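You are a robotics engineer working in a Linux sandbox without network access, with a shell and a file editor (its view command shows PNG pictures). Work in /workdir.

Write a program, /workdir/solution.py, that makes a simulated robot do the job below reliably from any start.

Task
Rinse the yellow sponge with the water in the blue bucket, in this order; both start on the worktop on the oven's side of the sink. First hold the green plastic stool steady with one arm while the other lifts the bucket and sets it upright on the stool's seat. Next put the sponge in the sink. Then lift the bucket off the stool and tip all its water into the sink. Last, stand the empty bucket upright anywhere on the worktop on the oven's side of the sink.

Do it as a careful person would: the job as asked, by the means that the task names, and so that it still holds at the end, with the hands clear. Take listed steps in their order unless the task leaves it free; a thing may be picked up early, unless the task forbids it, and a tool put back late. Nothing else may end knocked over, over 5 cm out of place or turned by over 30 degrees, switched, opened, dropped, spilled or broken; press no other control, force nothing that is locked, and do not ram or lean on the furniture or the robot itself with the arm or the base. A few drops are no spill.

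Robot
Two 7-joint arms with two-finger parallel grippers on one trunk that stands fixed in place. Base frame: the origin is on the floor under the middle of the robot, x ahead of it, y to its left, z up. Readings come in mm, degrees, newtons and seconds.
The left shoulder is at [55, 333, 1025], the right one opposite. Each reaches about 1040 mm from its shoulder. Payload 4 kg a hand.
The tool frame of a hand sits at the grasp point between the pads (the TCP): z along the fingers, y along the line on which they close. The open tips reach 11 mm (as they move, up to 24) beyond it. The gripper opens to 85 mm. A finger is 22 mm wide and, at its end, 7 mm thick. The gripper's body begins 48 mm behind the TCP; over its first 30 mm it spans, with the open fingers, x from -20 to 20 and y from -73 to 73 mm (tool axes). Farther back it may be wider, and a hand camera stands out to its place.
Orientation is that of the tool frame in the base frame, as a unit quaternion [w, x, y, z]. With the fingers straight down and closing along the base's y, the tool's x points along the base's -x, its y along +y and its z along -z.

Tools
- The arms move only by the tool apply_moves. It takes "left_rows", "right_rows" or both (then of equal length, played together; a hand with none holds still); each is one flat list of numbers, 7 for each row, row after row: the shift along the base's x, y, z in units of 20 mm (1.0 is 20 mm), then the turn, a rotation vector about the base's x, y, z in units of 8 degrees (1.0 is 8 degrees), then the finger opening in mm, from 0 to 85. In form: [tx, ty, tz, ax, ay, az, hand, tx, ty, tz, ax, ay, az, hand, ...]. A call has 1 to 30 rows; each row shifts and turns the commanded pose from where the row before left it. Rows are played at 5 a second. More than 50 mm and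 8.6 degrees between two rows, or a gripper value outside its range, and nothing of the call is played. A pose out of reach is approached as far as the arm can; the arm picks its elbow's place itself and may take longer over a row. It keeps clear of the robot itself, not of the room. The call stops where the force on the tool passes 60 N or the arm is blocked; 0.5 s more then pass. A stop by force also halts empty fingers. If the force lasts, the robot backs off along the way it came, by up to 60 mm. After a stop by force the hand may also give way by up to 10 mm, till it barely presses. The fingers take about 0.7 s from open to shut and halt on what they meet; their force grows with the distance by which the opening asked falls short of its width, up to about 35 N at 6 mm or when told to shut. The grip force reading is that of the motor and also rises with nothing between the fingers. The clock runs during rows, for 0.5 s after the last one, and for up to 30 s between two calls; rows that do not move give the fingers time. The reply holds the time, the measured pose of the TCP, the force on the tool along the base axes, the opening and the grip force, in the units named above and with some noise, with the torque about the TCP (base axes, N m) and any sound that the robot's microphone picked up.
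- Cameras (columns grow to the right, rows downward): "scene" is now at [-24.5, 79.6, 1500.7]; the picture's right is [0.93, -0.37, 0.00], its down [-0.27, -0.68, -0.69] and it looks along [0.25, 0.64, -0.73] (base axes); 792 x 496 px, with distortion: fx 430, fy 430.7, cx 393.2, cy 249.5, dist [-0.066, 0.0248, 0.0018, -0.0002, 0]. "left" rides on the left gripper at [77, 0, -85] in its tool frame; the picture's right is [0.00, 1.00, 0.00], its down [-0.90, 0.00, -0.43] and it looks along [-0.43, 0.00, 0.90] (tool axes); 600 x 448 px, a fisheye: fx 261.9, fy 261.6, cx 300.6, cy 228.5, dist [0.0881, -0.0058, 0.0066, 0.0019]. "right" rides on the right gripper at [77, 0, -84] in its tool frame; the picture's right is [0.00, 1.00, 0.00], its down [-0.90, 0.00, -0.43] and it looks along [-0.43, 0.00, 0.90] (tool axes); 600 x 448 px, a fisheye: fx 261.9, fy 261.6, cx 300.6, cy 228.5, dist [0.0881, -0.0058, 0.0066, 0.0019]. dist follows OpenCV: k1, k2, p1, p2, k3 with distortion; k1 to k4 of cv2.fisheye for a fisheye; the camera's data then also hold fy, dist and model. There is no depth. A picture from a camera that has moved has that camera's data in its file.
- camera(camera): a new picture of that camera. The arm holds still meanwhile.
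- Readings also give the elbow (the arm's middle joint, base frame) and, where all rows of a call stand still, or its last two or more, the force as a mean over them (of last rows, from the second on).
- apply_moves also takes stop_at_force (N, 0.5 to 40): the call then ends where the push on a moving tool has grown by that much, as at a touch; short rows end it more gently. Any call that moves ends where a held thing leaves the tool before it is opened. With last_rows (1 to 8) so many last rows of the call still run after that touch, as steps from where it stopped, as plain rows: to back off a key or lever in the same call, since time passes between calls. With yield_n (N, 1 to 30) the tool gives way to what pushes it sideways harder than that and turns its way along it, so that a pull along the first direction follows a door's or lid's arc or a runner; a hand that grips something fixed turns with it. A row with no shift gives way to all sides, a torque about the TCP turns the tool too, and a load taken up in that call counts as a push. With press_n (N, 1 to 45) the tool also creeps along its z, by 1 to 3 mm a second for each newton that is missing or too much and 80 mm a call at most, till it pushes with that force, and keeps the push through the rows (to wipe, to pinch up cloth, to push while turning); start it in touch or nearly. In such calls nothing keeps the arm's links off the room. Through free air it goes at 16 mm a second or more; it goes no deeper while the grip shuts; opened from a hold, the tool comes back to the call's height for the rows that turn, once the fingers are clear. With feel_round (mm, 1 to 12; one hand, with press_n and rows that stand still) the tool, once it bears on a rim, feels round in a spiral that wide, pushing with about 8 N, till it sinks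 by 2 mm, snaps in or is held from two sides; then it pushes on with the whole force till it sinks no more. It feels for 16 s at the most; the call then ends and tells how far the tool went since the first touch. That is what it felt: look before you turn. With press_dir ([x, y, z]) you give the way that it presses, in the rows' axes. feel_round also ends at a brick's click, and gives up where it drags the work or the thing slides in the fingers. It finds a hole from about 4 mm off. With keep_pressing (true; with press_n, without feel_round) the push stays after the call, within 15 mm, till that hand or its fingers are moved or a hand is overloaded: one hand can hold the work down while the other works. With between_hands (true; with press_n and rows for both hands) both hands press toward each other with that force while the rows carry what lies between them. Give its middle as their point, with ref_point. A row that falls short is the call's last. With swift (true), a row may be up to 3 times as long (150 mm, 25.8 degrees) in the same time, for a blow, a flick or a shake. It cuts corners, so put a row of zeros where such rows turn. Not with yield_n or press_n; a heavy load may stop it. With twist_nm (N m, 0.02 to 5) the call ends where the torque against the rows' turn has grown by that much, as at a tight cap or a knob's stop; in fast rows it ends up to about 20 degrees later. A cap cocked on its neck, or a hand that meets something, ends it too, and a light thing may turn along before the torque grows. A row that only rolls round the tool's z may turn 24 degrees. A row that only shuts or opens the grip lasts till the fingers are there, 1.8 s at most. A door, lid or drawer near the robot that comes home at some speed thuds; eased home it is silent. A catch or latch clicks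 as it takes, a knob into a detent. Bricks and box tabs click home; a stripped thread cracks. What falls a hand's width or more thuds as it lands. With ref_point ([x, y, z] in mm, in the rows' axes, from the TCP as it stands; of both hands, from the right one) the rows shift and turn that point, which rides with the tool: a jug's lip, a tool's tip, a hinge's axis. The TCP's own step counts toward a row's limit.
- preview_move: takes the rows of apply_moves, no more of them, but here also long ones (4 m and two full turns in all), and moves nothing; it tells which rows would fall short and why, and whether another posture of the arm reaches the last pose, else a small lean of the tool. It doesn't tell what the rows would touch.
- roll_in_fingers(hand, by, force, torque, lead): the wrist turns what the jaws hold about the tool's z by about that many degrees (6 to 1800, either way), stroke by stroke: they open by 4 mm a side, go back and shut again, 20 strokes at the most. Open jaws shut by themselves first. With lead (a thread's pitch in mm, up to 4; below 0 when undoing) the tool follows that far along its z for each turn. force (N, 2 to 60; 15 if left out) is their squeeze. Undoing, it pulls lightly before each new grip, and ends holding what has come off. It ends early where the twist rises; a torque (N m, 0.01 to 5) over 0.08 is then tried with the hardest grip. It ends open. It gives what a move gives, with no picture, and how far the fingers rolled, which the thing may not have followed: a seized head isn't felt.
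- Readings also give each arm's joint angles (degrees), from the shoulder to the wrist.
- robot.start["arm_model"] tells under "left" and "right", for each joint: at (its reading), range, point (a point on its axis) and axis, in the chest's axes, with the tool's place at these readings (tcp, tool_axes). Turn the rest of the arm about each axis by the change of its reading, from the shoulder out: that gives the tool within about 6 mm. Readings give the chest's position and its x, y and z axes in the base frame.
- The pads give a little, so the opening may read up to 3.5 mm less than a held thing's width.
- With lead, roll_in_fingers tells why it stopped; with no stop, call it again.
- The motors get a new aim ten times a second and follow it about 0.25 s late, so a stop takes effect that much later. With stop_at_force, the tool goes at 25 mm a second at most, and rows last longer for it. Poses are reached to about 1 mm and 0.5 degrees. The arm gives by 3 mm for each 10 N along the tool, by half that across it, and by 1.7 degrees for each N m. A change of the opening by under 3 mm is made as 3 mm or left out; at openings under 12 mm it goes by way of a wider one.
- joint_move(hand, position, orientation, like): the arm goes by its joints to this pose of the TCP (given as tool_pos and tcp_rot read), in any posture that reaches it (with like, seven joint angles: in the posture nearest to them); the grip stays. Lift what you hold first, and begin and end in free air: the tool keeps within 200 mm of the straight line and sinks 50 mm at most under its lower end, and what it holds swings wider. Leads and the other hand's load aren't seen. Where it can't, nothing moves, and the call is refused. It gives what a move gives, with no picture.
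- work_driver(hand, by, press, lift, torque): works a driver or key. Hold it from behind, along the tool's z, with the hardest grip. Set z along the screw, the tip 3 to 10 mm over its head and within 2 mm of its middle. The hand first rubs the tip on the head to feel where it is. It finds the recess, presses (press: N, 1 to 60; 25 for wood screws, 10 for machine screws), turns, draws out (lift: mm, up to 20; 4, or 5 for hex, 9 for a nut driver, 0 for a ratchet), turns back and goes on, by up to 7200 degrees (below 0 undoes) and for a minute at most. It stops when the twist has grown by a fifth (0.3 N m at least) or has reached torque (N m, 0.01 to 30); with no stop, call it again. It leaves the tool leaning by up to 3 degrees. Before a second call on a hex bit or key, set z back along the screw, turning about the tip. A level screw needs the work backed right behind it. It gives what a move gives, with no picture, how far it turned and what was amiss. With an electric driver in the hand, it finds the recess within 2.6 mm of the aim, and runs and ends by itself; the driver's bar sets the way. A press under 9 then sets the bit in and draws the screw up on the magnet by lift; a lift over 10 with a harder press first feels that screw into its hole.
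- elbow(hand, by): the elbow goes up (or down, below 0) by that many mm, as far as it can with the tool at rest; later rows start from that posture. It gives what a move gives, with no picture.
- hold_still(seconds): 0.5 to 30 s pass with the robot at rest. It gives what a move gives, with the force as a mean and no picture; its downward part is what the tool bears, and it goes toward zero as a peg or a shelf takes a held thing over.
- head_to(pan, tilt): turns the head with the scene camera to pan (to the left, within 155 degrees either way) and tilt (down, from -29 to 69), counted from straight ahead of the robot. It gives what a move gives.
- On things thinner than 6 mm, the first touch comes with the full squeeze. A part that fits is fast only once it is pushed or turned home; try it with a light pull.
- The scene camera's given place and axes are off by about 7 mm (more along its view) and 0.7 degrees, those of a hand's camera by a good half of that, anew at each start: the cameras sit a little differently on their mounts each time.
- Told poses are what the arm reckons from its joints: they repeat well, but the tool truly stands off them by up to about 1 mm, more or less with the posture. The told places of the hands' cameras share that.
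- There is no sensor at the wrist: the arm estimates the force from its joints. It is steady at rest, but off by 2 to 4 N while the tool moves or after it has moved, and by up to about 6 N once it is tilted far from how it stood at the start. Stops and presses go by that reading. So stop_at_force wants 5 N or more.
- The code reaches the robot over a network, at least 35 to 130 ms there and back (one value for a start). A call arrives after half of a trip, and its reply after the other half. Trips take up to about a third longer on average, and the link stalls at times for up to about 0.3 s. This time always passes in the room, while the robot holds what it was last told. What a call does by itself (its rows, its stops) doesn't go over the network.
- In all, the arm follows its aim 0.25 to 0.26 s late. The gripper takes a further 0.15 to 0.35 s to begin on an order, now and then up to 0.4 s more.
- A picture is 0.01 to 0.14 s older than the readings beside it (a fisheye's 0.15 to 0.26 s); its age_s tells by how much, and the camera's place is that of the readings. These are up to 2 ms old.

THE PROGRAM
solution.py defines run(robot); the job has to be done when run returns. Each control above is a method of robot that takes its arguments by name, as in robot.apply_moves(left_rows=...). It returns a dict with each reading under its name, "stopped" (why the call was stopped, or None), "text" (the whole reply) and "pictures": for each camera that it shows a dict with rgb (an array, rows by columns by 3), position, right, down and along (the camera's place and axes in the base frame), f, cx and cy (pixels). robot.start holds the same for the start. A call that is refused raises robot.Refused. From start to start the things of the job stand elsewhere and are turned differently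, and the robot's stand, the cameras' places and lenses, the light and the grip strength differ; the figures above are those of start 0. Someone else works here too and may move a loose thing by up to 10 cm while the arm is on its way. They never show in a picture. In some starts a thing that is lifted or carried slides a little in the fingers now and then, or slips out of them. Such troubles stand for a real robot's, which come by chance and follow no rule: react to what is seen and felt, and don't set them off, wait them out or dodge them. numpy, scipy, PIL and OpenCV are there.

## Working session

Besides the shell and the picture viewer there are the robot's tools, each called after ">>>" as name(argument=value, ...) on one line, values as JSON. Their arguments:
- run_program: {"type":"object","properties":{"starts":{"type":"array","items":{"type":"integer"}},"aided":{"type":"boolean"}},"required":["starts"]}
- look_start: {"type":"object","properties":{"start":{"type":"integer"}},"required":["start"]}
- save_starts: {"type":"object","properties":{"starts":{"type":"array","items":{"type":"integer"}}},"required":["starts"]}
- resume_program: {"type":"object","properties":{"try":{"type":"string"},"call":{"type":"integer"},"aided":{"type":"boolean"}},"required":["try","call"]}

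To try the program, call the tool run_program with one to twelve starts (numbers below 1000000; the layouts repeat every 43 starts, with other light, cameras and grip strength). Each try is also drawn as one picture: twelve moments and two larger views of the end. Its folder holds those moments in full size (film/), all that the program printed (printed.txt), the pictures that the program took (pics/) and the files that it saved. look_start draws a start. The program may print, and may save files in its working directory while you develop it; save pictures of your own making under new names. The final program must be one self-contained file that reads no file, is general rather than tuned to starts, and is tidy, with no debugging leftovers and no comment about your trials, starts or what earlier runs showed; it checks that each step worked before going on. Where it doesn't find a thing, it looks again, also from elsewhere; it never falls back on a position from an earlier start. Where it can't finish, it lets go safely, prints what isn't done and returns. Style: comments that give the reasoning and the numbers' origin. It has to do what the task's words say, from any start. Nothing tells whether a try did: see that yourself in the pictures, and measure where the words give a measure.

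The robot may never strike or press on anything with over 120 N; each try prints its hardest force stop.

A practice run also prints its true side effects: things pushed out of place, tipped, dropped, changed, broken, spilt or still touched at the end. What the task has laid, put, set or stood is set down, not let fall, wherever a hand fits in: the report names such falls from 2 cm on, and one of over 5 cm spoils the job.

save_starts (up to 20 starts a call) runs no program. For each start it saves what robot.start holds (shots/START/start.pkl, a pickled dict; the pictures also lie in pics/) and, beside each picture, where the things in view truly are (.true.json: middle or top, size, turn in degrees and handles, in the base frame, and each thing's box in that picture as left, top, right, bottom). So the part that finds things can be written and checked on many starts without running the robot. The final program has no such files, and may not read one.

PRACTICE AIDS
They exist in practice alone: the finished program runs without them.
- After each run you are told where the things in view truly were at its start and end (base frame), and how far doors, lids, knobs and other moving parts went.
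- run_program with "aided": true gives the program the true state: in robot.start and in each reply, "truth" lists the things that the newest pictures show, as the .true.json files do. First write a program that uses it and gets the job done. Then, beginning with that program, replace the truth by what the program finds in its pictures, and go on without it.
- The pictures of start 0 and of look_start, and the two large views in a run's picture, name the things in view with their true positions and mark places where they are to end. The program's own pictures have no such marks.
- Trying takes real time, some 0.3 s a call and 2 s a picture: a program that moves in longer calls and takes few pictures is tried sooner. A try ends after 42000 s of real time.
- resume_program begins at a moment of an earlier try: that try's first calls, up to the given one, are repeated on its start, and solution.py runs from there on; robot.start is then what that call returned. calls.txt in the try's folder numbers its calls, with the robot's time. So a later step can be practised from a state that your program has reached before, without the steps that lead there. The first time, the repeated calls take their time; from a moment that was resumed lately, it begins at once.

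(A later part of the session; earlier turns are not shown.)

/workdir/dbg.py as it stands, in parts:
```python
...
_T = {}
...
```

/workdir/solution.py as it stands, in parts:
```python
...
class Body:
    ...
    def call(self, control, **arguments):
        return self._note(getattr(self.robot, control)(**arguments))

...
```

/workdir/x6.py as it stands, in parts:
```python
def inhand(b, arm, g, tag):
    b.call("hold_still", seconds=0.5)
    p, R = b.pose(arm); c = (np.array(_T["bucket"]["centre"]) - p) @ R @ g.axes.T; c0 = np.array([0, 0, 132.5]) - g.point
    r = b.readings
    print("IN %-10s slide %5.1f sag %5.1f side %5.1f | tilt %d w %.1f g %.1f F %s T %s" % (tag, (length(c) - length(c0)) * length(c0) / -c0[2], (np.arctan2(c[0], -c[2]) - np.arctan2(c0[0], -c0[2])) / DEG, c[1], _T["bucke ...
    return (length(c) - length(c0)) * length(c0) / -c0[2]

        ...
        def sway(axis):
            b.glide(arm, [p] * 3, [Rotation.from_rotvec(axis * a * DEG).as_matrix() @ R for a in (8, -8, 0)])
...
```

```bash
cd /workdir; grep "^IN" runs/029_start57/log.txt | cut -c1-170
```

```text
IN #8 lean 33 depth 30 dr 0 wall 0.12 from bail 123: w 8.8 g 21.2 radius 129.5 (want 133.5) F [-0.2, 1.0, 3.5] T [0.2, 0.5, -0.47]
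IN #11 lean 33 depth 30 dr 0 wall 0.12 from bail 126: w 15.2 g 22.3 radius 132.5 (want 133.5) F [-1.6, 2.5, 1.2] T [-0.41, -0.58, -0.41]
IN #14 lean 33 depth 30 dr 0 wall 0.12 from bail 130: w 9.5 g 21.6 radius 130.2 (want 133.5) F [-0.1, -0.8, 1.3] T [-0.38, 0.16, 0.02]
IN #17 lean 33 depth 30 dr 0 wall 0.12 from bail 133: w 15.5 g 22.9 radius 133.0 (want 133.5) F [-0.1, 2.6, -0.9] T [-0.19, -0.61, -0.63]
IN #20 lean 33 depth 30 dr -3 wall 0.12 from bail 120: w 12.8 g 22.9 radius 132.9 (want 130.5) F [4.0, 2.0, 1.1] T [-0.24, -0.07, -0.3]
IN #23 lean 33 depth 30 dr -3 wall 0.12 from bail 124: w 8.8 g 21.6 radius 129.1 (want 130.5) F [-1.2, 1.2, 3.8] T [0.3, 0.04, -0.35]
IN #26 lean 33 depth 30 dr -3 wall 0.12 from bail 127: w 10.5 g 21.1 radius 129.8 (want 130.5) F [-1.5, 0.9, 3.8] T [0.32, 0.23, -0.18]
IN #29 lean 33 depth 30 dr -3 wall 0.12 from bail 130: w 9.5 g 21.8 radius 130.5 (want 130.5) F [-0.6, 1.8, 5.3] T [0.19, 0.27, -0.34]
IN #32 lean 33 depth 30 dr -6 wall 0.12 from bail 117: w 14.0 g 22.9 radius 132.9 (want 127.5) F [1.9, 2.2, -0.3] T [-0.21, -0.4, -0.39]
IN #35 lean 33 depth 30 dr -6 wall 0.12 from bail 120: w 13.5 g 22.8 radius 133.3 (want 127.5) F [2.8, 2.3, 1.4] T [0.03, -0.4, -0.12]
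IN #38 lean 33 depth 30 dr -6 wall 0.12 from bail 124: w 8.8 g 21.4 radius 129.7 (want 127.5) F [-2.6, 1.1, 3.6] T [-0.11, -0.01, -0.16]
IN #41 lean 33 depth 30 dr -6 wall 0.12 from bail 127: w 15.5 g 22.8 radius 132.5 (want 127.5) F [3.2, 3.2, 1.3] T [-0.08, -0.06, -0.54]
IN #44 lean 33 depth 30 dr 3 wall 0.12 from bail 114: w 13.5 g 22.4 radius 132.6 (want 136.5) F [-1.0, 2.5, 1.9] T [0.01, -0.18, -0.33]
IN #47 lean 33 depth 30 dr 3 wall 0.12 from bail 117: w 13.2 g 22.3 radius 133.0 (want 136.5) F [-3.4, 0.7, 1.7] T [0.47, -0.61, -0.03]
IN #50 lean 33 depth 30 dr 3 wall 0.12 from bail 120: w 13.5 g 22.8 radius 133.2 (want 136.5) F [-1.2, 0.9, 3.2] T [0.26, -0.36, -0.36]
IN #53 lean 33 depth 30 dr 3 wall 0.12 from bail 124: w 15.2 g 22.3 radius 133.1 (want 136.5) F [-2.5, -0.1, 2.7] T [-0.18, -0.48, -0.4]
IN #56 lean 33 depth 27 dr -3 wall 0.12 from bail 113: w 8.5 g 22.1 radius 129.3 (want 130.9) F [-0.9, 1.2, -0.6] T [-0.08, 0.38, -0.34]
IN #59 lean 33 depth 27 dr -3 wall 0.12 from bail 116: w 9.5 g 21.1 radius 130.2 (want 130.9) F [2.5, 3.0, -0.1] T [-0.36, 0.66, -0.09]
IN #62 lean 33 depth 27 dr -3 wall 0.12 from bail 119: w 8.0 g 21.9 radius 131.0 (want 130.9) F [1.2, 1.5, -0.3] T [-0.19, 0.36, -0.25]
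IN #65 lean 33 depth 27 dr -3 wall 0.12 from bail 123: w 9.2 g 20.7 radius 130.0 (want 130.9) F [2.2, 2.4, 0.4] T [-0.09, 0.58, -0.48]
IN #68 lean 33 depth 24 dr -3 wall 0.12 from bail 110: w 11.5 g 22.7 radius 131.3 (want 131.2) F [1.0, 3.3, -0.6] T [-0.46, 0.4, -0.19]
IN #71 lean 33 depth 24 dr -3 wall 0.12 from bail 114: w 10.5 g 22.3 radius 131.1 (want 131.2) F [-0.2, 3.0, 0.3] T [-0.21, 0.52, -0.68]
IN #74 lean 33 depth 24 dr -3 wall 0.12 from bail 118: w 8.5 g 22.9 radius 131.7 (want 131.2) F [2.7, 3.2, -0.8] T [-0.52, 0.54, -0.23]
IN #77 lean 33 depth 24 dr -3 wall 0.12 from bail 122: w 8.8 g 22.2 radius 131.7 (want 131.2) F [2.6, 1.8, -0.2] T [-0.13, 0.83, -0.76]
IN #80 lean 33 depth 30 dr -3 wall 0.16 from bail 109: w 17.2 g 22.7 radius 133.6 (want 130.5) F [2.4, 3.1, 0.2] T [-0.31, -0.12, -0.53]
IN #83 lean 33 depth 30 dr -3 wall 0.16 from bail 113: w 16.5 g 23.0 radius 133.4 (want 130.5) F [1.7, 0.4, 1.4] T [0.11, -0.65, -0.03]
IN #86 lean 33 depth 30 dr -3 wall 0.16 from bail 118: w 14.8 g 23.1 radius 133.3 (want 130.5) F [-0.3, 1.8, 0.3] T [-0.16, -0.48, -0.32]
IN #89 lean 33 depth 30 dr -3 wall 0.16 from bail 122: w 7.5 g 21.3 radius 129.3 (want 130.5) F [-1.8, 0.0, 5.5] T [0.46, -0.0, -0.33]
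IN #92 lean 33 depth 30 dr -3 wall 0.08 from bail 110: w 16.0 g 22.5 radius 132.3 (want 130.5) F [0.7, 1.7, 0.8] T [-0.02, -0.3, -0.45]
IN #95 lean 33 depth 30 dr -3 wall 0.08 from bail 112: w 15.5 g 23.0 radius 132.4 (want 130.5) F [3.2, 1.7, -0.2] T [0.05, -0.12, -0.59]
IN #98 lean 33 depth 30 dr -3 wall 0.08 from bail 115: w 14.0 g 23.0 radius 132.5 (want 130.5) F [1.8, 4.0, -0.4] T [-0.21, -0.17, -0.6]
IN #101 lean 33 depth 30 dr -3 wall 0.08 from bail 117: w 13.2 g 22.8 radius 132.5 (want 130.5) F [2.7, 1.2, 0.3] T [-0.18, -0.11, -0.17]
IN #104 lean 18 depth 30 dr 0 wall 0.12 from bail 105: w 14.0 g 23.2 radius 134.0 (want 133.5) F [-0.6, 4.0, -0.6] T [-0.26, -0.27, -0.35]
IN #107 lean 18 depth 30 dr 0 wall 0.12 from bail 106: w 14.0 g 22.9 radius 133.7 (want 133.5) F [1.0, 2.3, 0.8] T [0.09, -0.08, -0.44]
IN #110 lean 18 depth 30 dr 0 wall 0.12 from bail 106: w 14.8 g 22.6 radius 133.0 (want 133.5) F [1.6, 2.2, -0.3] T [-0.1, -0.1, -0.59]
IN #113 lean 18 depth 30 dr 0 wall 0.12 from bail 108: w 9.5 g 21.2 radius 130.3 (want 133.5) F [-0.4, -0.1, 3.5] T [0.08, 0.28, -0.07]
IN #116 lean 18 depth 30 dr -3 wall 0.12 from bail 93: w 16.8 g 23.2 radius 134.6 (want 130.5) F [3.1, 2.4, 1.9] T [-0.21, 0.01, -0.22]
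IN #119 lean 18 depth 30 dr -3 wall 0.12 from bail 97: w 16.5 g 22.9 radius 134.8 (want 130.5) F [3.3, 1.2, 0.2] T [-0.35, 0.14, 0.26]
IN #122 lean 18 depth 30 dr -3 wall 0.12 from bail 101: w 13.5 g 22.9 radius 133.0 (want 130.5) F [2.0, 1.1, 1.7] T [0.21, 0.02, -0.43]
IN #125 lean 18 depth 30 dr -3 wall 0.12 from bail 104: w 14.5 g 23.4 radius 133.5 (want 130.5) F [2.1, 3.4, -0.6] T [-0.13, 0.11, -0.59]
IN #128 lean 18 depth 27 dr -3 wall 0.12 from bail 91: w 19.5 g 22.6 radius 135.3 (want 130.9) F [4.2, 3.1, -0.4] T [0.04, 0.43, -0.32]
IN #131 lean 18 depth 27 dr -3 wall 0.12 from bail 94: w 17.2 g 23.1 radius 133.9 (want 130.9) F [5.5, 4.9, 2.3] T [-0.21, -0.01, -0.26]
IN #134 lean 18 depth 27 dr -3 wall 0.12 from bail 97: w 16.8 g 22.8 radius 133.5 (want 130.9) F [7.3, 4.3, 2.6] T [-0.18, -0.03, -0.34]
IN #137 lean 18 depth 27 dr -3 wall 0.12 from bail 101: w 16.5 g 22.8 radius 133.3 (want 130.9) F [9.9, 3.1, 3.2] T [-0.13, 0.19, -0.26]
IN #140 lean 18 depth 24 dr -3 wall 0.12 from bail 88: w 17.2 g 22.4 radius 131.8 (want 131.2) F [7.6, 4.2, 0.0] T [-0.47, -0.19, -0.07]
IN #143 lean 18 depth 24 dr -3 wall 0.12 from bail 97: w 16.8 g 22.3 radius 134.4 (want 131.2) F [8.0, 5.0, 3.5] T [-0.22, 0.16, -0.25]
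IN #146 lean 18 depth 24 dr -3 wall 0.12 from bail 100: w 16.8 g 22.6 radius 133.5 (want 131.2) F [8.3, 5.7, 4.2] T [-0.28, 0.0, -0.24]
IN #149 lean 18 depth 24 dr -3 wall 0.12 from bail 102: w 8.5 g 21.6 radius 129.6 (want 131.2) F [4.0, 3.8, 0.9] T [-0.04, 0.24, -0.3]
```

```bash
cd /workdir && cat x6.py; grep "^IN\|grip 0" runs/028_start57/log.txt | cut -c1-190 | head -70
```

```text
def inhand(b, arm, g, tag):
    b.call("hold_still", seconds=0.5)
    p, R = b.pose(arm); c = (np.array(_T["bucket"]["centre"]) - p) @ R @ g.axes.T; c0 = np.array([0, 0, 132.5]) - g.point
    r = b.readings
    print("IN %-10s slide %5.1f sag %5.1f side %5.1f | tilt %d w %.1f g %.1f F %s T %s" % (tag, (length(c) - length(c0)) * length(c0) / -c0[2], (np.arctan2(c[0], -c[2]) - np.arctan2(c0[0], -c0[2])) / DEG, c[1], _T["bucket"]["tilt"], b.width(arm), r["left_grasp_force"], r["left_ft_force"], r["left_torque"]))
    return (length(c) - length(c0)) * length(c0) / -c0[2]

def run(robot):
    global CARRY_TILT
    j = Job(robot); b = j.body; sc = j.scene
    j.eyes.survey(); j.eyes.measure("bucket")
    arm = ARMS["left"]
    for lean, depth, tilt in VARIANTS:
        CARRY_TILT = tilt * DEG
        t = _T["bucket"]; sc.bucket = Place(*t["centre"][:2], (t["yaw"] - 90) * DEG)
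        S = []
        for flip in (1, -1):
            g = RimGrip(lean * DEG, flip); g.point = vec(131 - 0.12 * (depth - 30), 0, 265 - depth); g.sag = max(36 - tilt, 0) * DEG
            S += [(s, g) for f in (1, -1) for s in bucket_lifts(sc, arm, g, f) if s.score > 20]
        if not S: print("IN none", lean, depth, tilt); continue
        s, g = min(S, key=lambda sg: 0.01 * sweep(sg[0].q[0], sc.q["left"]) - sg[0].score); b.grip(arm, 60)
        if not b.travel_empty(arm, s.q[0]): continue
        print("IN ==== lean %d depth %d tilt %d" % (lean, depth, tilt))
        b.reach(arm, s, 1, guard=14); b.grip(arm, 0); inhand(b, arm, g, "pinch")
        b.reach(arm, s, 2); b.reach(arm, s, 3); inhand(b, arm, g, "rolled")
        b.reach(arm, s, 4, 5 * UP); inhand(b, arm, g, "lifted"); b.call("camera", camera="left")
        p, R = b.pose(arm); q = sc.q["left"].copy(); B = R @ g.axes.T; side = B[:, 1]; fwd = np.cross(side, UP)
        def sway(axis):
            b.glide(arm, [p] * 3, [Rotation.from_rotvec(axis * a * DEG).as_matrix() @ R for a in (8, -8, 0)])
        def swing(d):
            b.swing(arm, arm.like(q, p + d, R)); b.swing(arm, q)
        for tag, act in (("still", lambda: b.call("hold_still", seconds=3)), ("pitch", lambda: sway(side)), ("roll", lambda: sway(fwd)),
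                         ("swing", lambda: swing(vec(60, 60, 10))), ("up", lambda: swing(vec(0, 0, 80)))):
            act()
            if inhand(b, arm, g, tag) > depth + 2: break
        j.carried = arm, g
        try: j.set_bucket_down(s, WORKTOP_Z, [q, s.q[-1]])
        except Hitch as h: print("IN hitch", h); b.grip(arm, 60); b.call("hold_still", seconds=2)
VARIANTS = [(18, 18, 40), (18, 18, 30), (18, 30, 30), (33, 14, 40), (18, 10, 40), (18, 30, 40), (33, 30, 30), (45, 12, 40), (18, 18, 36), (18, 40, 30)]
IN ==== lean 18 depth 18 tilt 40
  24.9 #7  grip 0 F [1.5, 2.0, 1.7] w 9.2 q [15, 9, 103, 90, -25, 82, 37] | b [342, 600, 1042] y3 t0 st [482, 108] 128 sp [323, 1027, 926]
IN pinch      slide   0.5 sag   0.7 side   1.2 | tilt 0 w 9.2 g 22.7 F [1.4, 2.0, 1.6] T [-0.12, -0.06, 0.08]
IN rolled     slide  -0.6 sag  -1.2 side   2.4 | tilt 39 w 10.0 g 22.9 F [0.5, 0.1, 4.1] T [-0.52, -0.7, -0.14]
IN lifted     slide   2.3 sag   6.4 side  -0.6 | tilt 47 w 8.0 g 22.9 F [-1.7, 2.6, -10.8] T [-0.25, -0.14, -0.26]
IN still      slide   2.2 sag   5.0 side  -0.1 | tilt 46 w 8.0 g 23.1 F [-2.4, 0.4, -11.4] T [-0.24, -0.31, -0.19]
IN pitch      slide   4.2 sag   5.2 side  -0.3 | tilt 45 w 8.0 g 22.8 F [-1.9, 2.7, -12.8] T [-0.27, -0.41, -0.16]
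IN roll       slide   4.0 sag   5.7 side   1.3 | tilt 46 w 8.0 g 22.6 F [-1.6, 0.5, -10.2] T [-0.53, -0.3, -0.15]
IN swing      slide   4.6 sag   5.5 side   0.7 | tilt 46 w 8.0 g 22.5 F [-2.2, 1.6, -10.8] T [-0.12, -0.52, -0.21]
IN up         slide   5.4 sag   5.3 side  -2.3 | tilt 46 w 8.0 g 22.6 F [-0.9, 1.6, -11.3] T [-0.22, -0.21, -0.18]
IN ==== lean 18 depth 18 tilt 30
  94.7 #42  grip 0 F [-1.9, -1.0, -0.4] w 10.8 q [41, -11, 105, 86, -4, 78, 26] | b [338, 597, 1043] y1 t0 st [482, 108] 128 sp [323, 1027, 926]
IN pinch      slide  -0.3 sag   0.3 side  -3.9 | tilt 0 w 10.8 g 22.6 F [-2.1, -1.1, -0.3] T [-0.45, -0.37, -0.34]
IN rolled     slide  11.5 sag  -3.4 side  -5.8 | tilt 24 w 10.8 g 21.9 F [-4.5, 2.2, 5.2] T [-0.17, -0.51, -0.35]
IN lifted     slide  20.6 sag  13.0 side   0.3 | tilt 40 w 9.2 g 22.5 F [-1.2, 1.3, -11.7] T [-0.26, -0.35, -0.31]
IN still      slide  25.6 sag  14.3 side   2.1 | tilt 42 w 8.8 g 22.3 F [-1.2, 0.8, -11.5] T [-0.16, -0.26, -0.24]
IN hitch the bucket jammed or slipped out as it was rolled upright
IN ==== lean 18 depth 30 tilt 30
 149.6 #76  grip 0 F [-0.5, -0.8, -0.1] w 0.0 q [41, -30, 84, 75, 23, 89, 5] | b [261, 680, 1042] y3 t0 st [482, 108] 128 sp [323, 1027, 926]
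IN pinch      slide  18.9 sag  18.7 side  -1.6 | tilt 0 w 0.0 g 18.1 F [-0.4, -0.7, -0.1] T [0.13, -0.05, -0.03]
IN rolled     slide  33.1 sag  25.1 side  -1.0 | tilt 0 w 0.0 g 18.3 F [-0.2, 2.5, 1.3] T [-0.4, -0.1, -0.26]
IN lifted     slide 124.9 sag  23.8 side  -2.0 | tilt 0 w 0.0 g 17.9 F [-0.4, 0.8, 1.0] T [-0.07, -0.09, -0.22]
IN still      slide 124.9 sag  23.8 side  -2.0 | tilt 0 w 0.0 g 18.7 F [-0.5, 0.7, 1.0] T [-0.07, -0.09, -0.22]
IN hitch the bucket slipped out
IN ==== lean 33 depth 14 tilt 40
 178.8 #92  grip 0 F [-1.5, -2.4, -0.3] w 8.5 q [26, -29, 89, 87, 7, 68, 29] | b [268, 685, 1042] y7 t0 st [482, 108] 128 sp [323, 1027, 926]
IN pinch      slide   1.0 sag   0.6 side  -9.6 | tilt 0 w 8.5 g 22.5 F [-1.3, -2.4, -0.3] T [-0.09, -0.21, -0.58]
IN rolled     slide   0.7 sag  -0.5 side  -9.0 | tilt 39 w 8.8 g 22.9 F [-0.2, -0.3, 2.5] T [-0.19, -0.77, -0.48]
IN lifted     slide   5.2 sag   3.2 side  -9.0 | tilt 44 w 8.5 g 22.5 F [-1.8, 0.2, -11.4] T [-0.42, -0.14, -0.28]
IN still      slide   5.3 sag   4.5 side  -8.8 | tilt 45 w 8.0 g 23.1 F [-2.7, 0.6, -11.2] T [-0.48, 0.05, -0.57]
IN pitch      slide   7.1 sag   5.6 side  -9.0 | tilt 46 w 8.0 g 23.1 F [-2.7, 1.4, -12.4] T [-0.39, -0.19, -0.29]
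IN roll       slide   8.8 sag   5.1 side -10.3 | tilt 45 w 8.5 g 22.9 F [-1.1, 0.9, -11.2] T [-0.28, 0.09, -0.34]
IN swing      slide  12.5 sag   5.9 side -11.3 | tilt 45 w 8.5 g 22.5 F [-2.7, 0.7, -11.2] T [-0.55, 0.07, -0.27]
IN up         slide  18.2 sag   6.0 side -16.6 | tilt 45 w 8.5 g 22.5 F [-2.2, 1.3, -11.1] T [-0.6, 0.03, -0.25]
IN ==== lean 18 depth 10 tilt 40
 273.2 #144  grip 0 F [-3.5, -2.6, 0.8] w 10.0 q [62, -15, 134, 76, -5, 82, 30] | b [316, 669, 1042] y7 t0 st [482, 108] 128 sp [323, 1027, 926]
IN pinch      slide   1.0 sag   0.4 side  -6.9 | tilt 0 w 10.0 g 22.7 F [-3.9, -2.2, 0.6] T [-0.01, -0.7, -0.54]
IN rolled     slide  -0.1 sag  -4.9 side  -7.1 | tilt 35 w 10.8 g 22.8 F [-3.6, 0.0, 5.7] T [-0.17, -0.5, -0.38]
IN lifted     slide 160.3 sag  34.9 side -21.4 | tilt 87 w 0.0 g 18.2 F [-0.8, 0.5, 0.9] T [-0.08, -0.09, -0.12]
IN still      slide 229.8 sag  42.6 side -22.3 | tilt 80 w 0.0 g 18.0 F [-0.6, 0.7, 1.0] T [-0.1, -0.08, -0.11]
IN hitch the bucket slipped out
IN ==== lean 18 depth 30 tilt 40
 305.0 #161  grip 0 F [-0.4, -1.1, 1.5] w 0.0 q [64, -26, 147, 62, -1, 83, 28] | b [214, 803, 1035] y-39 t80 st [482, 108] 128 sp [323, 1027, 926]
IN pinch      slide   6.8 sag   2.2 side   0.7 | tilt 80 w 0.0 g 17.8 F [-0.4, -1.1, 1.4] T [0.08, -0.06, 0.14]
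IN rolled     slide  79.4 sag  32.0 side   0.1 | tilt 80 w 0.0 g 17.5 F [-2.6, 2.5, 3.0] T [-0.68, -0.45, -0.22]
IN lifted     slide 167.3 sag  28.1 side  -0.6 | tilt 80 w 0.0 g 17.5 F [-1.8, 1.9, 1.1] T [-0.31, -0.21, -0.24]
IN still      slide 167.3 sag  28.1 side  -0.6 | tilt 80 w 0.0 g 17.1 F [-1.7, 1.9, 1.2] T [-0.32, -0.21, -0.24]
IN hitch the bucket slipped out
IN ==== lean 33 depth 30 tilt 30
 335.9 #178  grip 0 F [-1.7, 0.5, 1.0] w 0.0 q [45, -12, 138, 88, -15, 58, 33] | b [215, 803, 1035] y-39 t80 st [482, 108] 128 sp [323, 1027, 926]
IN pinch      slide   7.4 sag   1.3 side  -1.3 | tilt 80 w 0.0 g 18.3 F [-1.6, 0.6, 1.0] T [-0.07, -0.09, -0.3]
IN rolled     slide  43.7 sag  27.3 side   0.7 | tilt 80 w 0.0 g 18.4 F [-2.2, 0.9, 2.6] T [-0.25, -0.28, -0.26]
IN lifted     slide 136.5 sag  25.7 side  -0.6 | tilt 80 w 0.0 g 19.0 F [-1.1, 0.1, 0.7] T [0.14, -0.08, -0.23]
IN still      slide 136.4 sag  25.6 side  -0.6 | tilt 80 w 0.0 g 18.6 F [-1.1, 0.0, 0.8] T [0.13, -0.08, -0.22]
IN hitch the bucket slipped out
IN ==== lean 45 depth 12 tilt 40
 366.2 #194  grip 0 F [-0.5, 0.1, -0.9] w 0.0 q [31, -34, 105, 80, 1, 57, 40] | b [215, 803, 1035] y-39 t80 st [482, 108] 128 sp [323, 1027, 926]
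IN pinch      slide   7.6 sag   1.8 side  -0.4 | tilt 80 w 0.0 g 19.0 F [-0.4, 0.2, -0.8] T [-0.12, -0.09, -0.13]
IN rolled     slide  78.7 sag  28.7 side   0.8 | tilt 80 w 0.0 g 18.4 F [-2.9, 1.7, -0.8] T [-0.04, -0.27, -0.43]
IN lifted     slide 160.0 sag  25.0 side   0.3 | tilt 80 w 0.0 g 18.8 F [-1.9, 0.4, 1.0] T [-0.14, -0.15, -0.46]
IN still      slide 160.0 sag  25.0 side   0.3 | tilt 80 w 0.0 g 18.1 F [-1.8, 0.5, 1.0] T [-0.14, -0.15, -0.46]
IN hitch the bucket slipped out
IN ==== lean 18 depth 18 tilt 36
 400.2 #211  grip 0 F [-2.7, -0.5, 0.9] w 0.0 q [61, -30, 134, 57, 8, 87, 25] | b [215, 803, 1035] y-39 t80 st [482, 108] 128 sp [323, 1027, 926]
IN pinch      slide   7.9 sag   1.6 side  -0.0 | tilt 80 w 0.0 g 18.5 F [-2.5, -0.6, 0.7] T [0.16, -0.28, -0.27]
IN rolled     slide  63.7 sag  27.9 side   0.6 | tilt 80 w 0.0 g 18.7 F [-3.6, 1.9, 3.1] T [-0.41, -0.46, -0.26]
IN lifted     slide 150.3 sag  25.4 side  -0.0 | tilt 80 w 0.0 g 18.9 F [-1.6, 1.0, 2.7] T [-0.18, -0.43, -0.18]
IN still      slide 150.3 sag  25.4 side  -0.0 | tilt 80 w 0.0 g 18.6 F [-1.7, 1.2, 2.9] T [-0.22, -0.45, -0.19]
IN hitch the bucket slipped out
IN ==== lean 18 depth 40 tilt 30
```

```bash
cd /workdir && python3 - <<'E'
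s=open('x6.py').read()
s=s.replace('''        t = _T["bucket"]; sc.bucket''','''        b.call("hold_still", seconds=0.5)
        if _T["bucket"]["tilt"] > 50: return
        t = _T["bucket"]; sc.bucket''')
s=s.replace('''(("still", lambda: b.call("hold_still", seconds=3)), ("pitch", lambda: sway(side)), ("roll"''','''(("roll"''')
s=s.replace('''            if inhand(b, arm, g, tag) > depth + 2: break
''','''            if inhand(b, arm, g, tag) > 22: break
        if _T["bucket"]["tilt"] > 60: return
''').replace('; b.call("camera", camera="left")','')
s=s[:s.index('VARIANTS = ')]+"VARIANTS = [(33, 25, 30), (18, 25, 30), (33, 25, 30), (18, 25, 30), (33, 25, 34), (18, 25, 34), (33, 25, 30), (45, 24, 30), (18, 25, 30), (33, 25, 26)]\n"
open('x6.py','w').write(s)
E
cat src/*.py dbg.py x6.py > solution.py
```

```text
(no output)
```

>>> run_program(starts=[57], aided=true)

```text
start 57: the program ran to its end; ended at 574 s after 292 calls; force stops 0; side effects: mixing bowl tipped; mixing bowl was pushed out of place; picture: runs/030_start57/film.png
truly, at the start (base frame, mm): plastic stool middle [482.0, 108.0, 225.0], turned 128.0 degrees; bucket middle [342.0, 600.0, 1042.0], turned 94.0 degrees; green stool seat top [482.0, 108.0, 450.0], turned 128.0 degrees; sponge middle [323.0, 1027.0, 926.0]; sink bowl inside top [772.0, 793.0, 740.0], turned 0.0 degrees; sink bowl middle [772.0, 794.0, 752.0], turned 0.0 degrees; bucket handle middle [475.0, 608.0, 1148.0], turned to 93.0 degrees (shut 93.0, open -93.0); kitchen scale tare button middle [85.0, 574.0, 929.0], slid to -0.0 (shut 0.0, open 2.0); kitchen scale middle [30.0, 660.0, 919.0], turned 0.0 degrees
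truly, at the end (base frame, mm): plastic stool middle [482.0, 108.0, 225.0], turned 128.0 degrees; bucket middle [177.0, 702.0, 1055.0], turned 44.0 degrees; green stool seat top [482.0, 108.0, 450.0], turned 128.0 degrees; sponge middle [323.0, 1027.0, 926.0]; sink bowl inside top [772.0, 793.0, 740.0], turned 0.0 degrees; sink bowl middle [772.0, 794.0, 752.0], turned 0.0 degrees; left baking unit worktop top [144.0, 788.0, 910.0], turned 0.0 degrees; steel mixing bowl middle [61.0, 895.0, 981.0], turned -172.0 degrees; bucket handle middle [283.0, 610.0, 1151.0], turned to 93.0 degrees (shut 93.0, open -93.0); kitchen scale middle [52.0, 645.0, 919.0], turned 16.0 degrees; kitchen scale tare button middle [128.0, 577.0, 929.0], slid to -0.0 (shut 0.0, open 2.0)
truly, parts that move: bucket handle turns from 93 (shut) to -93 (open) degrees: 93 at the start, 92.6 to 93 on the way, 93 at the end; kitchen scale tare button slides from 0 (shut) to 2 (open) mm: -0 at the start, -0 to -0 on the way, -0 at the end; top baking unit drawer slides from 0 (shut) to 475 (open) mm: 0 at the start, 0 to 0 on the way, 0 at the end
```

```bash
cd /workdir; grep "^IN\|reach 3 7\|reach 1 14" runs/030_start57/log.txt | cut -c1-150
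```

```text
IN ==== lean 33 depth 25 tilt 30
  27.5 #9  reach 1 14 free off [-1, 0, 0] F [-2.1, 1.5, 0.7] w 60.5 q [4, 30, 126, 104, -58, 93, 74] | b [342, 600, 1042] y4 t0 st [482, 108] 128 sp [
IN pinch      slide   1.0 sag   1.5 side  -1.4 | tilt 0 w 11.5 g 22.1 F [-0.1, -0.8, 1.2] T [-0.31, -0.34, -0.41]
IN rolled     slide   0.7 sag  -0.9 side  -1.9 | tilt 29 w 12.0 g 22.3 F [-1.0, 1.0, 3.0] T [-0.45, -0.47, -0.24]
IN lifted     slide   1.7 sag   7.9 side   4.7 | tilt 38 w 9.5 g 23.3 F [-1.6, 0.2, -10.7] T [-0.01, 0.08, -0.24]
IN roll       slide   0.9 sag   7.7 side   5.7 | tilt 38 w 9.5 g 23.0 F [-2.2, 0.1, -11.9] T [0.16, -0.13, -0.4]
IN swing      slide   2.1 sag   7.6 side   5.1 | tilt 38 w 9.5 g 22.7 F [-2.5, 0.5, -11.5] T [0.5, -0.21, -0.34]
IN up         slide   1.7 sag   7.6 side   4.4 | tilt 38 w 9.5 g 22.8 F [-1.2, 0.0, -10.6] T [-0.08, 0.18, -0.1]
  56.0 #27  reach 3 7 TOUCH off [0, 0, 16] F [-1.7, 0.2, -8.7] w 9.5 q [69, 29, 132, 90, -11, 71, 21] | b [377, 560, 1078] y-7 t38 st [482, 108] 128 s
  65.9 #30  reach 1 14 TOUCH off [0, 0, 4] F [-1.6, 0.6, -4.3] w 10.8 q [63, 8, 154, 102, -35, 68, 52] | b [343, 600, 1043] y3 t0 st [482, 108] 128 sp
  67.0 #31  reach 1 14 TOUCH off [0, 0, 5] F [-0.9, 0.4, -2.9] w 11.2 q [62, 8, 153, 102, -34, 68, 52] | b [343, 601, 1043] y3 t0 st [482, 108] 128 sp
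IN ==== lean 18 depth 25 tilt 30
  81.4 #38  reach 1 14 free off [0, 0, 0] F [-1.1, -1.9, 0.6] w 60.5 q [54, 15, 142, 100, -21, 77, 16] | b [343, 601, 1042] y3 t0 st [482, 108] 128 sp
IN pinch      slide   0.2 sag   0.9 side   0.3 | tilt 0 w 8.0 g 22.6 F [-2.3, -1.3, 0.5] T [0.14, -0.65, -0.04]
IN rolled     slide  14.5 sag  -4.2 side   0.3 | tilt 22 w 11.5 g 22.8 F [0.2, -0.6, -2.3] T [-0.59, -0.94, -0.14]
IN lifted     slide  26.3 sag  13.3 side  -3.3 | tilt 40 w 8.0 g 23.0 F [-1.4, -1.0, -11.5] T [-0.19, -0.44, -0.3]
IN roll       slide  33.8 sag  19.9 side  -7.2 | tilt 46 w 7.5 g 23.0 F [-3.0, 1.7, -11.9] T [-0.36, -0.53, -0.25]
  99.4 #50  reach 3 7 TOUCH off [1, -1, 38] F [-2.2, 1.8, -8.0] w 7.5 q [23, 19, 75, 60, 9, 105, -15] | b [333, 615, 1076] y-5 t46 st [482, 108] 128 s
IN hitch the bucket jammed or slipped out as it was rolled upright
IN ==== lean 33 depth 25 tilt 30
 130.9 #68  reach 1 14 free off [2, -1, 1] F [1.0, -1.8, 2.6] w 60.8 q [-2, -17, 73, 99, -7, 60, 33] | b [232, 701, 1042] y-25 t0 st [482, 108] 128 sp
IN pinch      slide -72.2 sag  22.2 side -12.6 | tilt 0 w 0.0 g 18.9 F [-2.1, -1.0, 1.2] T [0.18, -0.1, -0.12]
IN rolled     slide  66.0 sag  46.4 side -15.0 | tilt 0 w 0.0 g 18.5 F [-2.3, 0.3, 1.3] T [-0.22, -0.22, -0.4]
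IN lifted     slide 148.4 sag  40.4 side -12.4 | tilt 0 w 0.0 g 18.9 F [-1.2, 2.3, 0.9] T [-0.36, -0.1, -0.48]
IN roll       slide 148.3 sag  40.8 side -12.1 | tilt 0 w 0.0 g 18.9 F [-3.3, 0.9, 1.4] T [-0.1, -0.32, -0.34]
IN hitch the bucket slipped out
IN ==== lean 18 depth 25 tilt 30
 162.3 #84  reach 1 14 free off [0, 0, 0] F [-1.3, 0.3, 1.4] w 59.5 q [31, -24, 97, 81, 13, 79, 13] | b [231, 701, 1042] y-25 t0 st [482, 108] 128 sp 
IN pinch      slide  -0.0 sag   1.6 side  -0.0 | tilt 0 w 10.5 g 22.0 F [-0.4, -2.6, 0.3] T [-0.39, -0.56, -0.32]
IN rolled     slide  -1.0 sag  -1.1 side  -1.8 | tilt 29 w 11.5 g 20.3 F [-2.7, 1.0, 0.1] T [-0.72, -0.59, -0.25]
IN lifted     slide  -0.7 sag   5.5 side   4.1 | tilt 37 w 8.8 g 23.4 F [-0.1, 0.8, -10.9] T [-0.15, 0.03, -0.13]
IN roll       slide   0.1 sag   5.9 side   4.3 | tilt 36 w 8.8 g 23.0 F [-2.3, -0.7, -10.9] T [0.39, 0.11, -0.42]
IN swing      slide   6.9 sag   9.6 side   1.9 | tilt 39 w 9.5 g 23.2 F [-2.9, 1.4, -9.8] T [-0.11, -0.11, -0.28]
IN up         slide  13.3 sag  11.7 side   2.9 | tilt 41 w 9.5 g 23.1 F [-3.3, 1.6, -12.1] T [0.21, -0.23, -0.21]
 199.0 #102  reach 3 7 TOUCH off [0, 0, 22] F [-1.6, 0.4, -9.3] w 9.5 q [59, -16, 78, 76, 46, 102, -20] | b [268, 672, 1078] y-27 t39 st [482, 108] 12
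 210.8 #107  reach 1 14 TOUCH off [-1, 2, 32] F [-0.5, 0.3, -1.9] w 10.0 q [39, -44, 68, 74, 42, 98, -11] | b [221, 704, 1052] y-25 t6 st [482, 108] 1
IN ==== lean 33 depth 25 tilt 34
 228.8 #116  reach 1 14 free off [-1, 0, 4] F [-0.3, 0.6, 8.2] w 60.0 q [44, -33, 112, 71, 1, 79, 51] | b [219, 711, 1050] y-25 t5 st [482, 108] 128 s
IN pinch      slide  -5.0 sag  -3.7 side  13.2 | tilt 6 w 14.5 g 22.9 F [3.7, -1.3, 5.7] T [0.55, 0.72, 0.39]
IN rolled     slide  -3.2 sag  -0.4 side   7.1 | tilt 35 w 9.5 g 20.9 F [-0.4, -1.5, -4.0] T [-0.34, -0.38, -0.33]
IN lifted     slide  -2.2 sag   6.9 side   5.6 | tilt 41 w 8.0 g 23.1 F [-3.3, -0.1, -11.4] T [0.31, -0.18, -0.29]
IN roll       slide  -1.1 sag   7.0 side   3.7 | tilt 41 w 8.0 g 23.0 F [-2.7, 0.5, -10.7] T [-0.05, 0.13, -0.42]
IN swing      slide  -0.3 sag   7.1 side   2.2 | tilt 41 w 8.0 g 22.2 F [-0.8, 2.4, -11.4] T [0.0, -0.07, -0.33]
IN up         slide  -1.2 sag   7.3 side   2.1 | tilt 41 w 8.0 g 22.9 F [-1.5, 2.6, -11.7] T [0.01, -0.19, -0.34]
 260.8 #134  reach 3 7 TOUCH off [-1, -1, 7] F [-1.8, -1.2, -8.1] w 8.0 q [-4, -26, 32, 99, 30, 65, 20] | b [243, 644, 1078] y-36 t40 st [482, 108] 12
 271.1 #137  reach 1 14 TOUCH off [3, 0, 15] F [0.4, 2.1, 2.6] w 8.5 q [43, -42, 92, 68, 19, 84, 36] | b [209, 711, 1052] y-29 t6 st [482, 108] 128 sp
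IN ==== lean 18 depth 25 tilt 34
 287.2 #144  reach 1 14 free off [0, 1, 1] F [-0.7, 0.7, 5.1] w 60.5 q [42, -22, 118, 74, 5, 82, 29] | b [207, 714, 1052] y-29 t6 st [482, 108] 128 sp
IN pinch      slide -12.9 sag  -2.9 side  11.6 | tilt 4 w 18.0 g 22.2 F [3.2, -0.6, 5.2] T [0.29, 0.27, 0.07]
IN rolled     slide -13.8 sag  -0.0 side  14.0 | tilt 38 w 18.5 g 23.3 F [-1.2, 1.2, -12.6] T [0.32, 0.22, -0.3]
IN lifted     slide -12.9 sag   0.6 side  13.0 | tilt 39 w 18.5 g 22.7 F [-1.2, 2.6, -11.0] T [-0.17, 0.04, -0.08]
IN roll       slide -11.8 sag   2.0 side   9.0 | tilt 40 w 18.5 g 22.6 F [-1.3, 0.4, -11.6] T [0.42, 0.09, -0.2]
IN swing      slide  -8.1 sag   2.3 side   4.5 | tilt 40 w 17.5 g 23.1 F [-2.1, 1.6, -11.3] T [0.16, -0.29, -0.26]
IN up         slide  -8.2 sag   2.1 side   3.4 | tilt 39 w 17.5 g 23.2 F [-3.4, 1.9, -12.1] T [0.14, -0.31, -0.4]
 320.5 #162  reach 3 7 TOUCH off [-1, -1, 0] F [-1.6, 1.0, -9.1] w 17.5 q [41, 21, 118, 83, -3, 79, 29] | b [267, 655, 1078] y-41 t39 st [482, 108] 12
 332.7 #167  reach 1 14 TOUCH off [2, -1, 7] F [-0.1, 0.1, -2.0] w 17.5 q [41, -22, 116, 74, 5, 83, 28] | b [193, 705, 1053] y-38 t6 st [482, 108] 128
IN ==== lean 33 depth 25 tilt 30
 348.3 #174  reach 1 14 TOUCH off [2, 0, 10] F [2.4, -0.9, 4.7] w 60.8 q [24, -26, 102, 83, -2, 71, 43] | b [194, 705, 1052] y-38 t6 st [482, 108] 128
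IN pinch      slide  -4.4 sag  -1.3 side  13.0 | tilt 5 w 18.0 g 22.8 F [1.5, -1.4, 5.4] T [0.42, 0.24, -0.01]
IN rolled     slide  -3.4 sag  -0.8 side   7.4 | tilt 30 w 12.5 g 21.1 F [0.5, -2.0, -2.3] T [-0.51, -0.37, -0.26]
IN lifted     slide   0.3 sag   7.5 side   7.6 | tilt 38 w 9.5 g 22.5 F [0.0, 1.3, -11.8] T [0.15, 0.04, -0.05]
IN roll       slide   0.3 sag   7.8 side   7.2 | tilt 38 w 9.5 g 22.6 F [-1.5, 2.2, -12.7] T [0.18, -0.12, -0.48]
IN swing      slide   0.5 sag   7.6 side   6.8 | tilt 38 w 9.5 g 22.7 F [0.1, 2.1, -11.8] T [0.18, -0.15, -0.25]
IN up         slide  -0.2 sag   7.5 side   6.2 | tilt 39 w 9.5 g 23.6 F [-0.4, -0.1, -11.9] T [0.62, 0.12, -0.25]
 378.7 #192  reach 3 7 TOUCH off [-1, -1, 15] F [-2.4, 1.7, -9.3] w 9.5 q [-7, -23, 31, 97, 33, 69, 5] | b [223, 659, 1078] y-44 t38 st [482, 108] 128
 388.3 #195  reach 1 14 TOUCH off [3, 1, 21] F [1.2, -0.3, 4.3] w 10.5 q [24, -39, 83, 80, 18, 75, 24] | b [182, 703, 1054] y-41 t7 st [482, 108] 128 
IN ==== lean 45 depth 24 tilt 30
 404.8 #202  reach 1 14 TOUCH off [2, 0, 18] F [1.2, -2.6, 4.9] w 60.8 q [21, -25, 110, 85, -19, 68, 63] | b [183, 704, 1053] y-41 t7 st [482, 108] 12
IN pinch      slide   2.9 sag   2.5 side  12.0 | tilt 5 w 12.5 g 22.6 F [1.0, 0.1, 5.3] T [-0.2, -0.17, 0.19]
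IN rolled     slide   3.5 sag  -2.6 side   9.5 | tilt 27 w 13.2 g 22.6 F [-2.7, 0.3, -5.1] T [-0.48, 0.05, -0.66]
IN lifted     slide   7.1 sag  13.4 side  -3.7 | tilt 42 w 10.0 g 22.8 F [-1.4, -0.5, -11.4] T [-0.28, -0.03, -0.22]
IN roll       slide   6.8 sag  13.6 side  -3.8 | tilt 42 w 10.5 g 23.1 F [-2.3, 0.4, -9.8] T [-0.49, 0.4, -0.41]
IN swing      slide   6.7 sag  13.5 side  -4.2 | tilt 42 w 10.5 g 23.2 F [-1.0, 1.5, -12.6] T [0.22, -0.1, -0.49]
IN up         slide   7.9 sag  13.5 side  -4.4 | tilt 42 w 10.5 g 23.5 F [-0.5, 0.2, -14.1] T [0.52, -0.12, -0.27]
 434.1 #220  reach 3 7 TOUCH off [-1, 0, 18] F [-0.3, 4.0, -10.1] w 10.5 q [-35, -27, 27, 105, 5, 50, 40] | b [208, 673, 1078] y-50 t42 st [482, 108] 
 445.8 #225  reach 1 14 TOUCH off [1, -1, 28] F [3.0, -0.7, 2.3] w 11.2 q [18, -31, 97, 84, -8, 67, 53] | b [176, 702, 1057] y-43 t5 st [482, 108] 128
IN ==== lean 18 depth 25 tilt 30
 461.8 #232  reach 1 14 free off [0, 0, 2] F [-1.7, 0.1, 5.9] w 60.5 q [34, -24, 110, 75, 8, 84, 30] | b [178, 704, 1053] y-41 t7 st [482, 108] 128 sp
IN pinch      slide -15.4 sag  -1.7 side   5.4 | tilt 5 w 19.2 g 21.6 F [2.2, -2.7, 10.0] T [0.18, 0.36, 0.0]
IN rolled     slide  -4.2 sag  -0.8 side   3.9 | tilt 31 w 15.2 g 22.8 F [-2.6, 0.8, -10.4] T [0.7, 0.03, -0.34]
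IN lifted     slide  -5.9 sag  -0.9 side   3.5 | tilt 32 w 15.2 g 22.8 F [-1.5, 0.2, -10.7] T [0.3, 0.41, -0.13]
IN roll       slide  -2.7 sag  -0.9 side  -5.4 | tilt 31 w 14.0 g 23.1 F [-1.5, 0.9, -10.8] T [0.3, 0.45, -0.07]
IN swing      slide  -2.2 sag  -1.0 side  -5.8 | tilt 31 w 13.5 g 23.1 F [-2.0, -0.7, -12.2] T [0.31, 0.31, -0.27]
IN up         slide  -1.7 sag  -0.7 side  -4.8 | tilt 31 w 13.5 g 22.8 F [-2.3, 0.6, -10.2] T [0.12, 0.45, -0.17]
 497.8 #253  reach 3 7 TOUCH off [0, 0, 11] F [-1.8, 0.8, -8.7] w 7.5 q [36, -22, 56, 84, 48, 98, -15] | b [224, 668, 1078] y-40 t37 st [482, 108] 128
 510.3 #258  reach 1 14 TOUCH off [13, -3, 23] F [-0.7, 2.6, -3.1] w 8.8 q [37, -46, 71, 72, 41, 98, 2] | b [179, 702, 1055] y-42 t7 st [482, 108] 128
IN ==== lean 33 depth 25 tilt 26
 526.8 #266  reach 1 14 TOUCH off [0, 1, 8] F [0.3, -2.7, 3.8] w 60.0 q [42, -32, 116, 69, -3, 83, 58] | b [180, 703, 1054] y-42 t7 st [482, 108] 128 
IN pinch      slide  -7.0 sag  -0.2 side  13.5 | tilt 6 w 7.5 g 21.7 F [0.8, -0.1, 4.0] T [-0.17, -0.05, 0.11]
IN rolled     slide  -7.2 sag  -4.5 side   9.2 | tilt 23 w 9.5 g 21.0 F [0.3, -0.1, -6.1] T [-0.42, -0.31, -0.14]
IN lifted     slide  -1.2 sag   7.3 side   5.0 | tilt 34 w 7.5 g 22.9 F [-0.1, 1.7, -14.5] T [0.7, -0.2, -0.26]
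IN roll       slide   0.5 sag   7.8 side   4.4 | tilt 34 w 7.5 g 22.9 F [-1.5, 0.3, -12.6] T [0.33, 0.17, -0.31]
IN swing      slide   5.6 sag   9.3 side   3.0 | tilt 35 w 8.0 g 23.4 F [-2.1, 0.3, -12.1] T [0.4, 0.01, -0.34]
IN up         slide   5.6 sag   9.7 side   3.4 | tilt 35 w 8.0 g 23.0 F [0.0, -0.2, -12.8] T [0.68, 0.18, -0.14]
 556.7 #284  reach 3 7 TOUCH off [-1, 0, 29] F [-1.7, 0.5, -9.4] w 8.0 q [-12, -23, 47, 90, 10, 69, 45] | b [191, 662, 1087] y-51 t34 st [482, 108] 12
 565.9 #287  reach 1 14 TOUCH off [1, 1, 22] F [0.0, 1.5, -3.4] w 8.0 q [40, -38, 102, 66, 7, 86, 48] | b [172, 700, 1057] y-48 t4 st [482, 108] 128 s
 567.2 #288  reach 1 14 TOUCH off [1, 1, 22] F [0.4, 3.6, -1.0] w 8.0 q [39, -38, 102, 67, 8, 86, 48] | b [171, 699, 1057] y-48 t5 st [482, 108] 128 s
```

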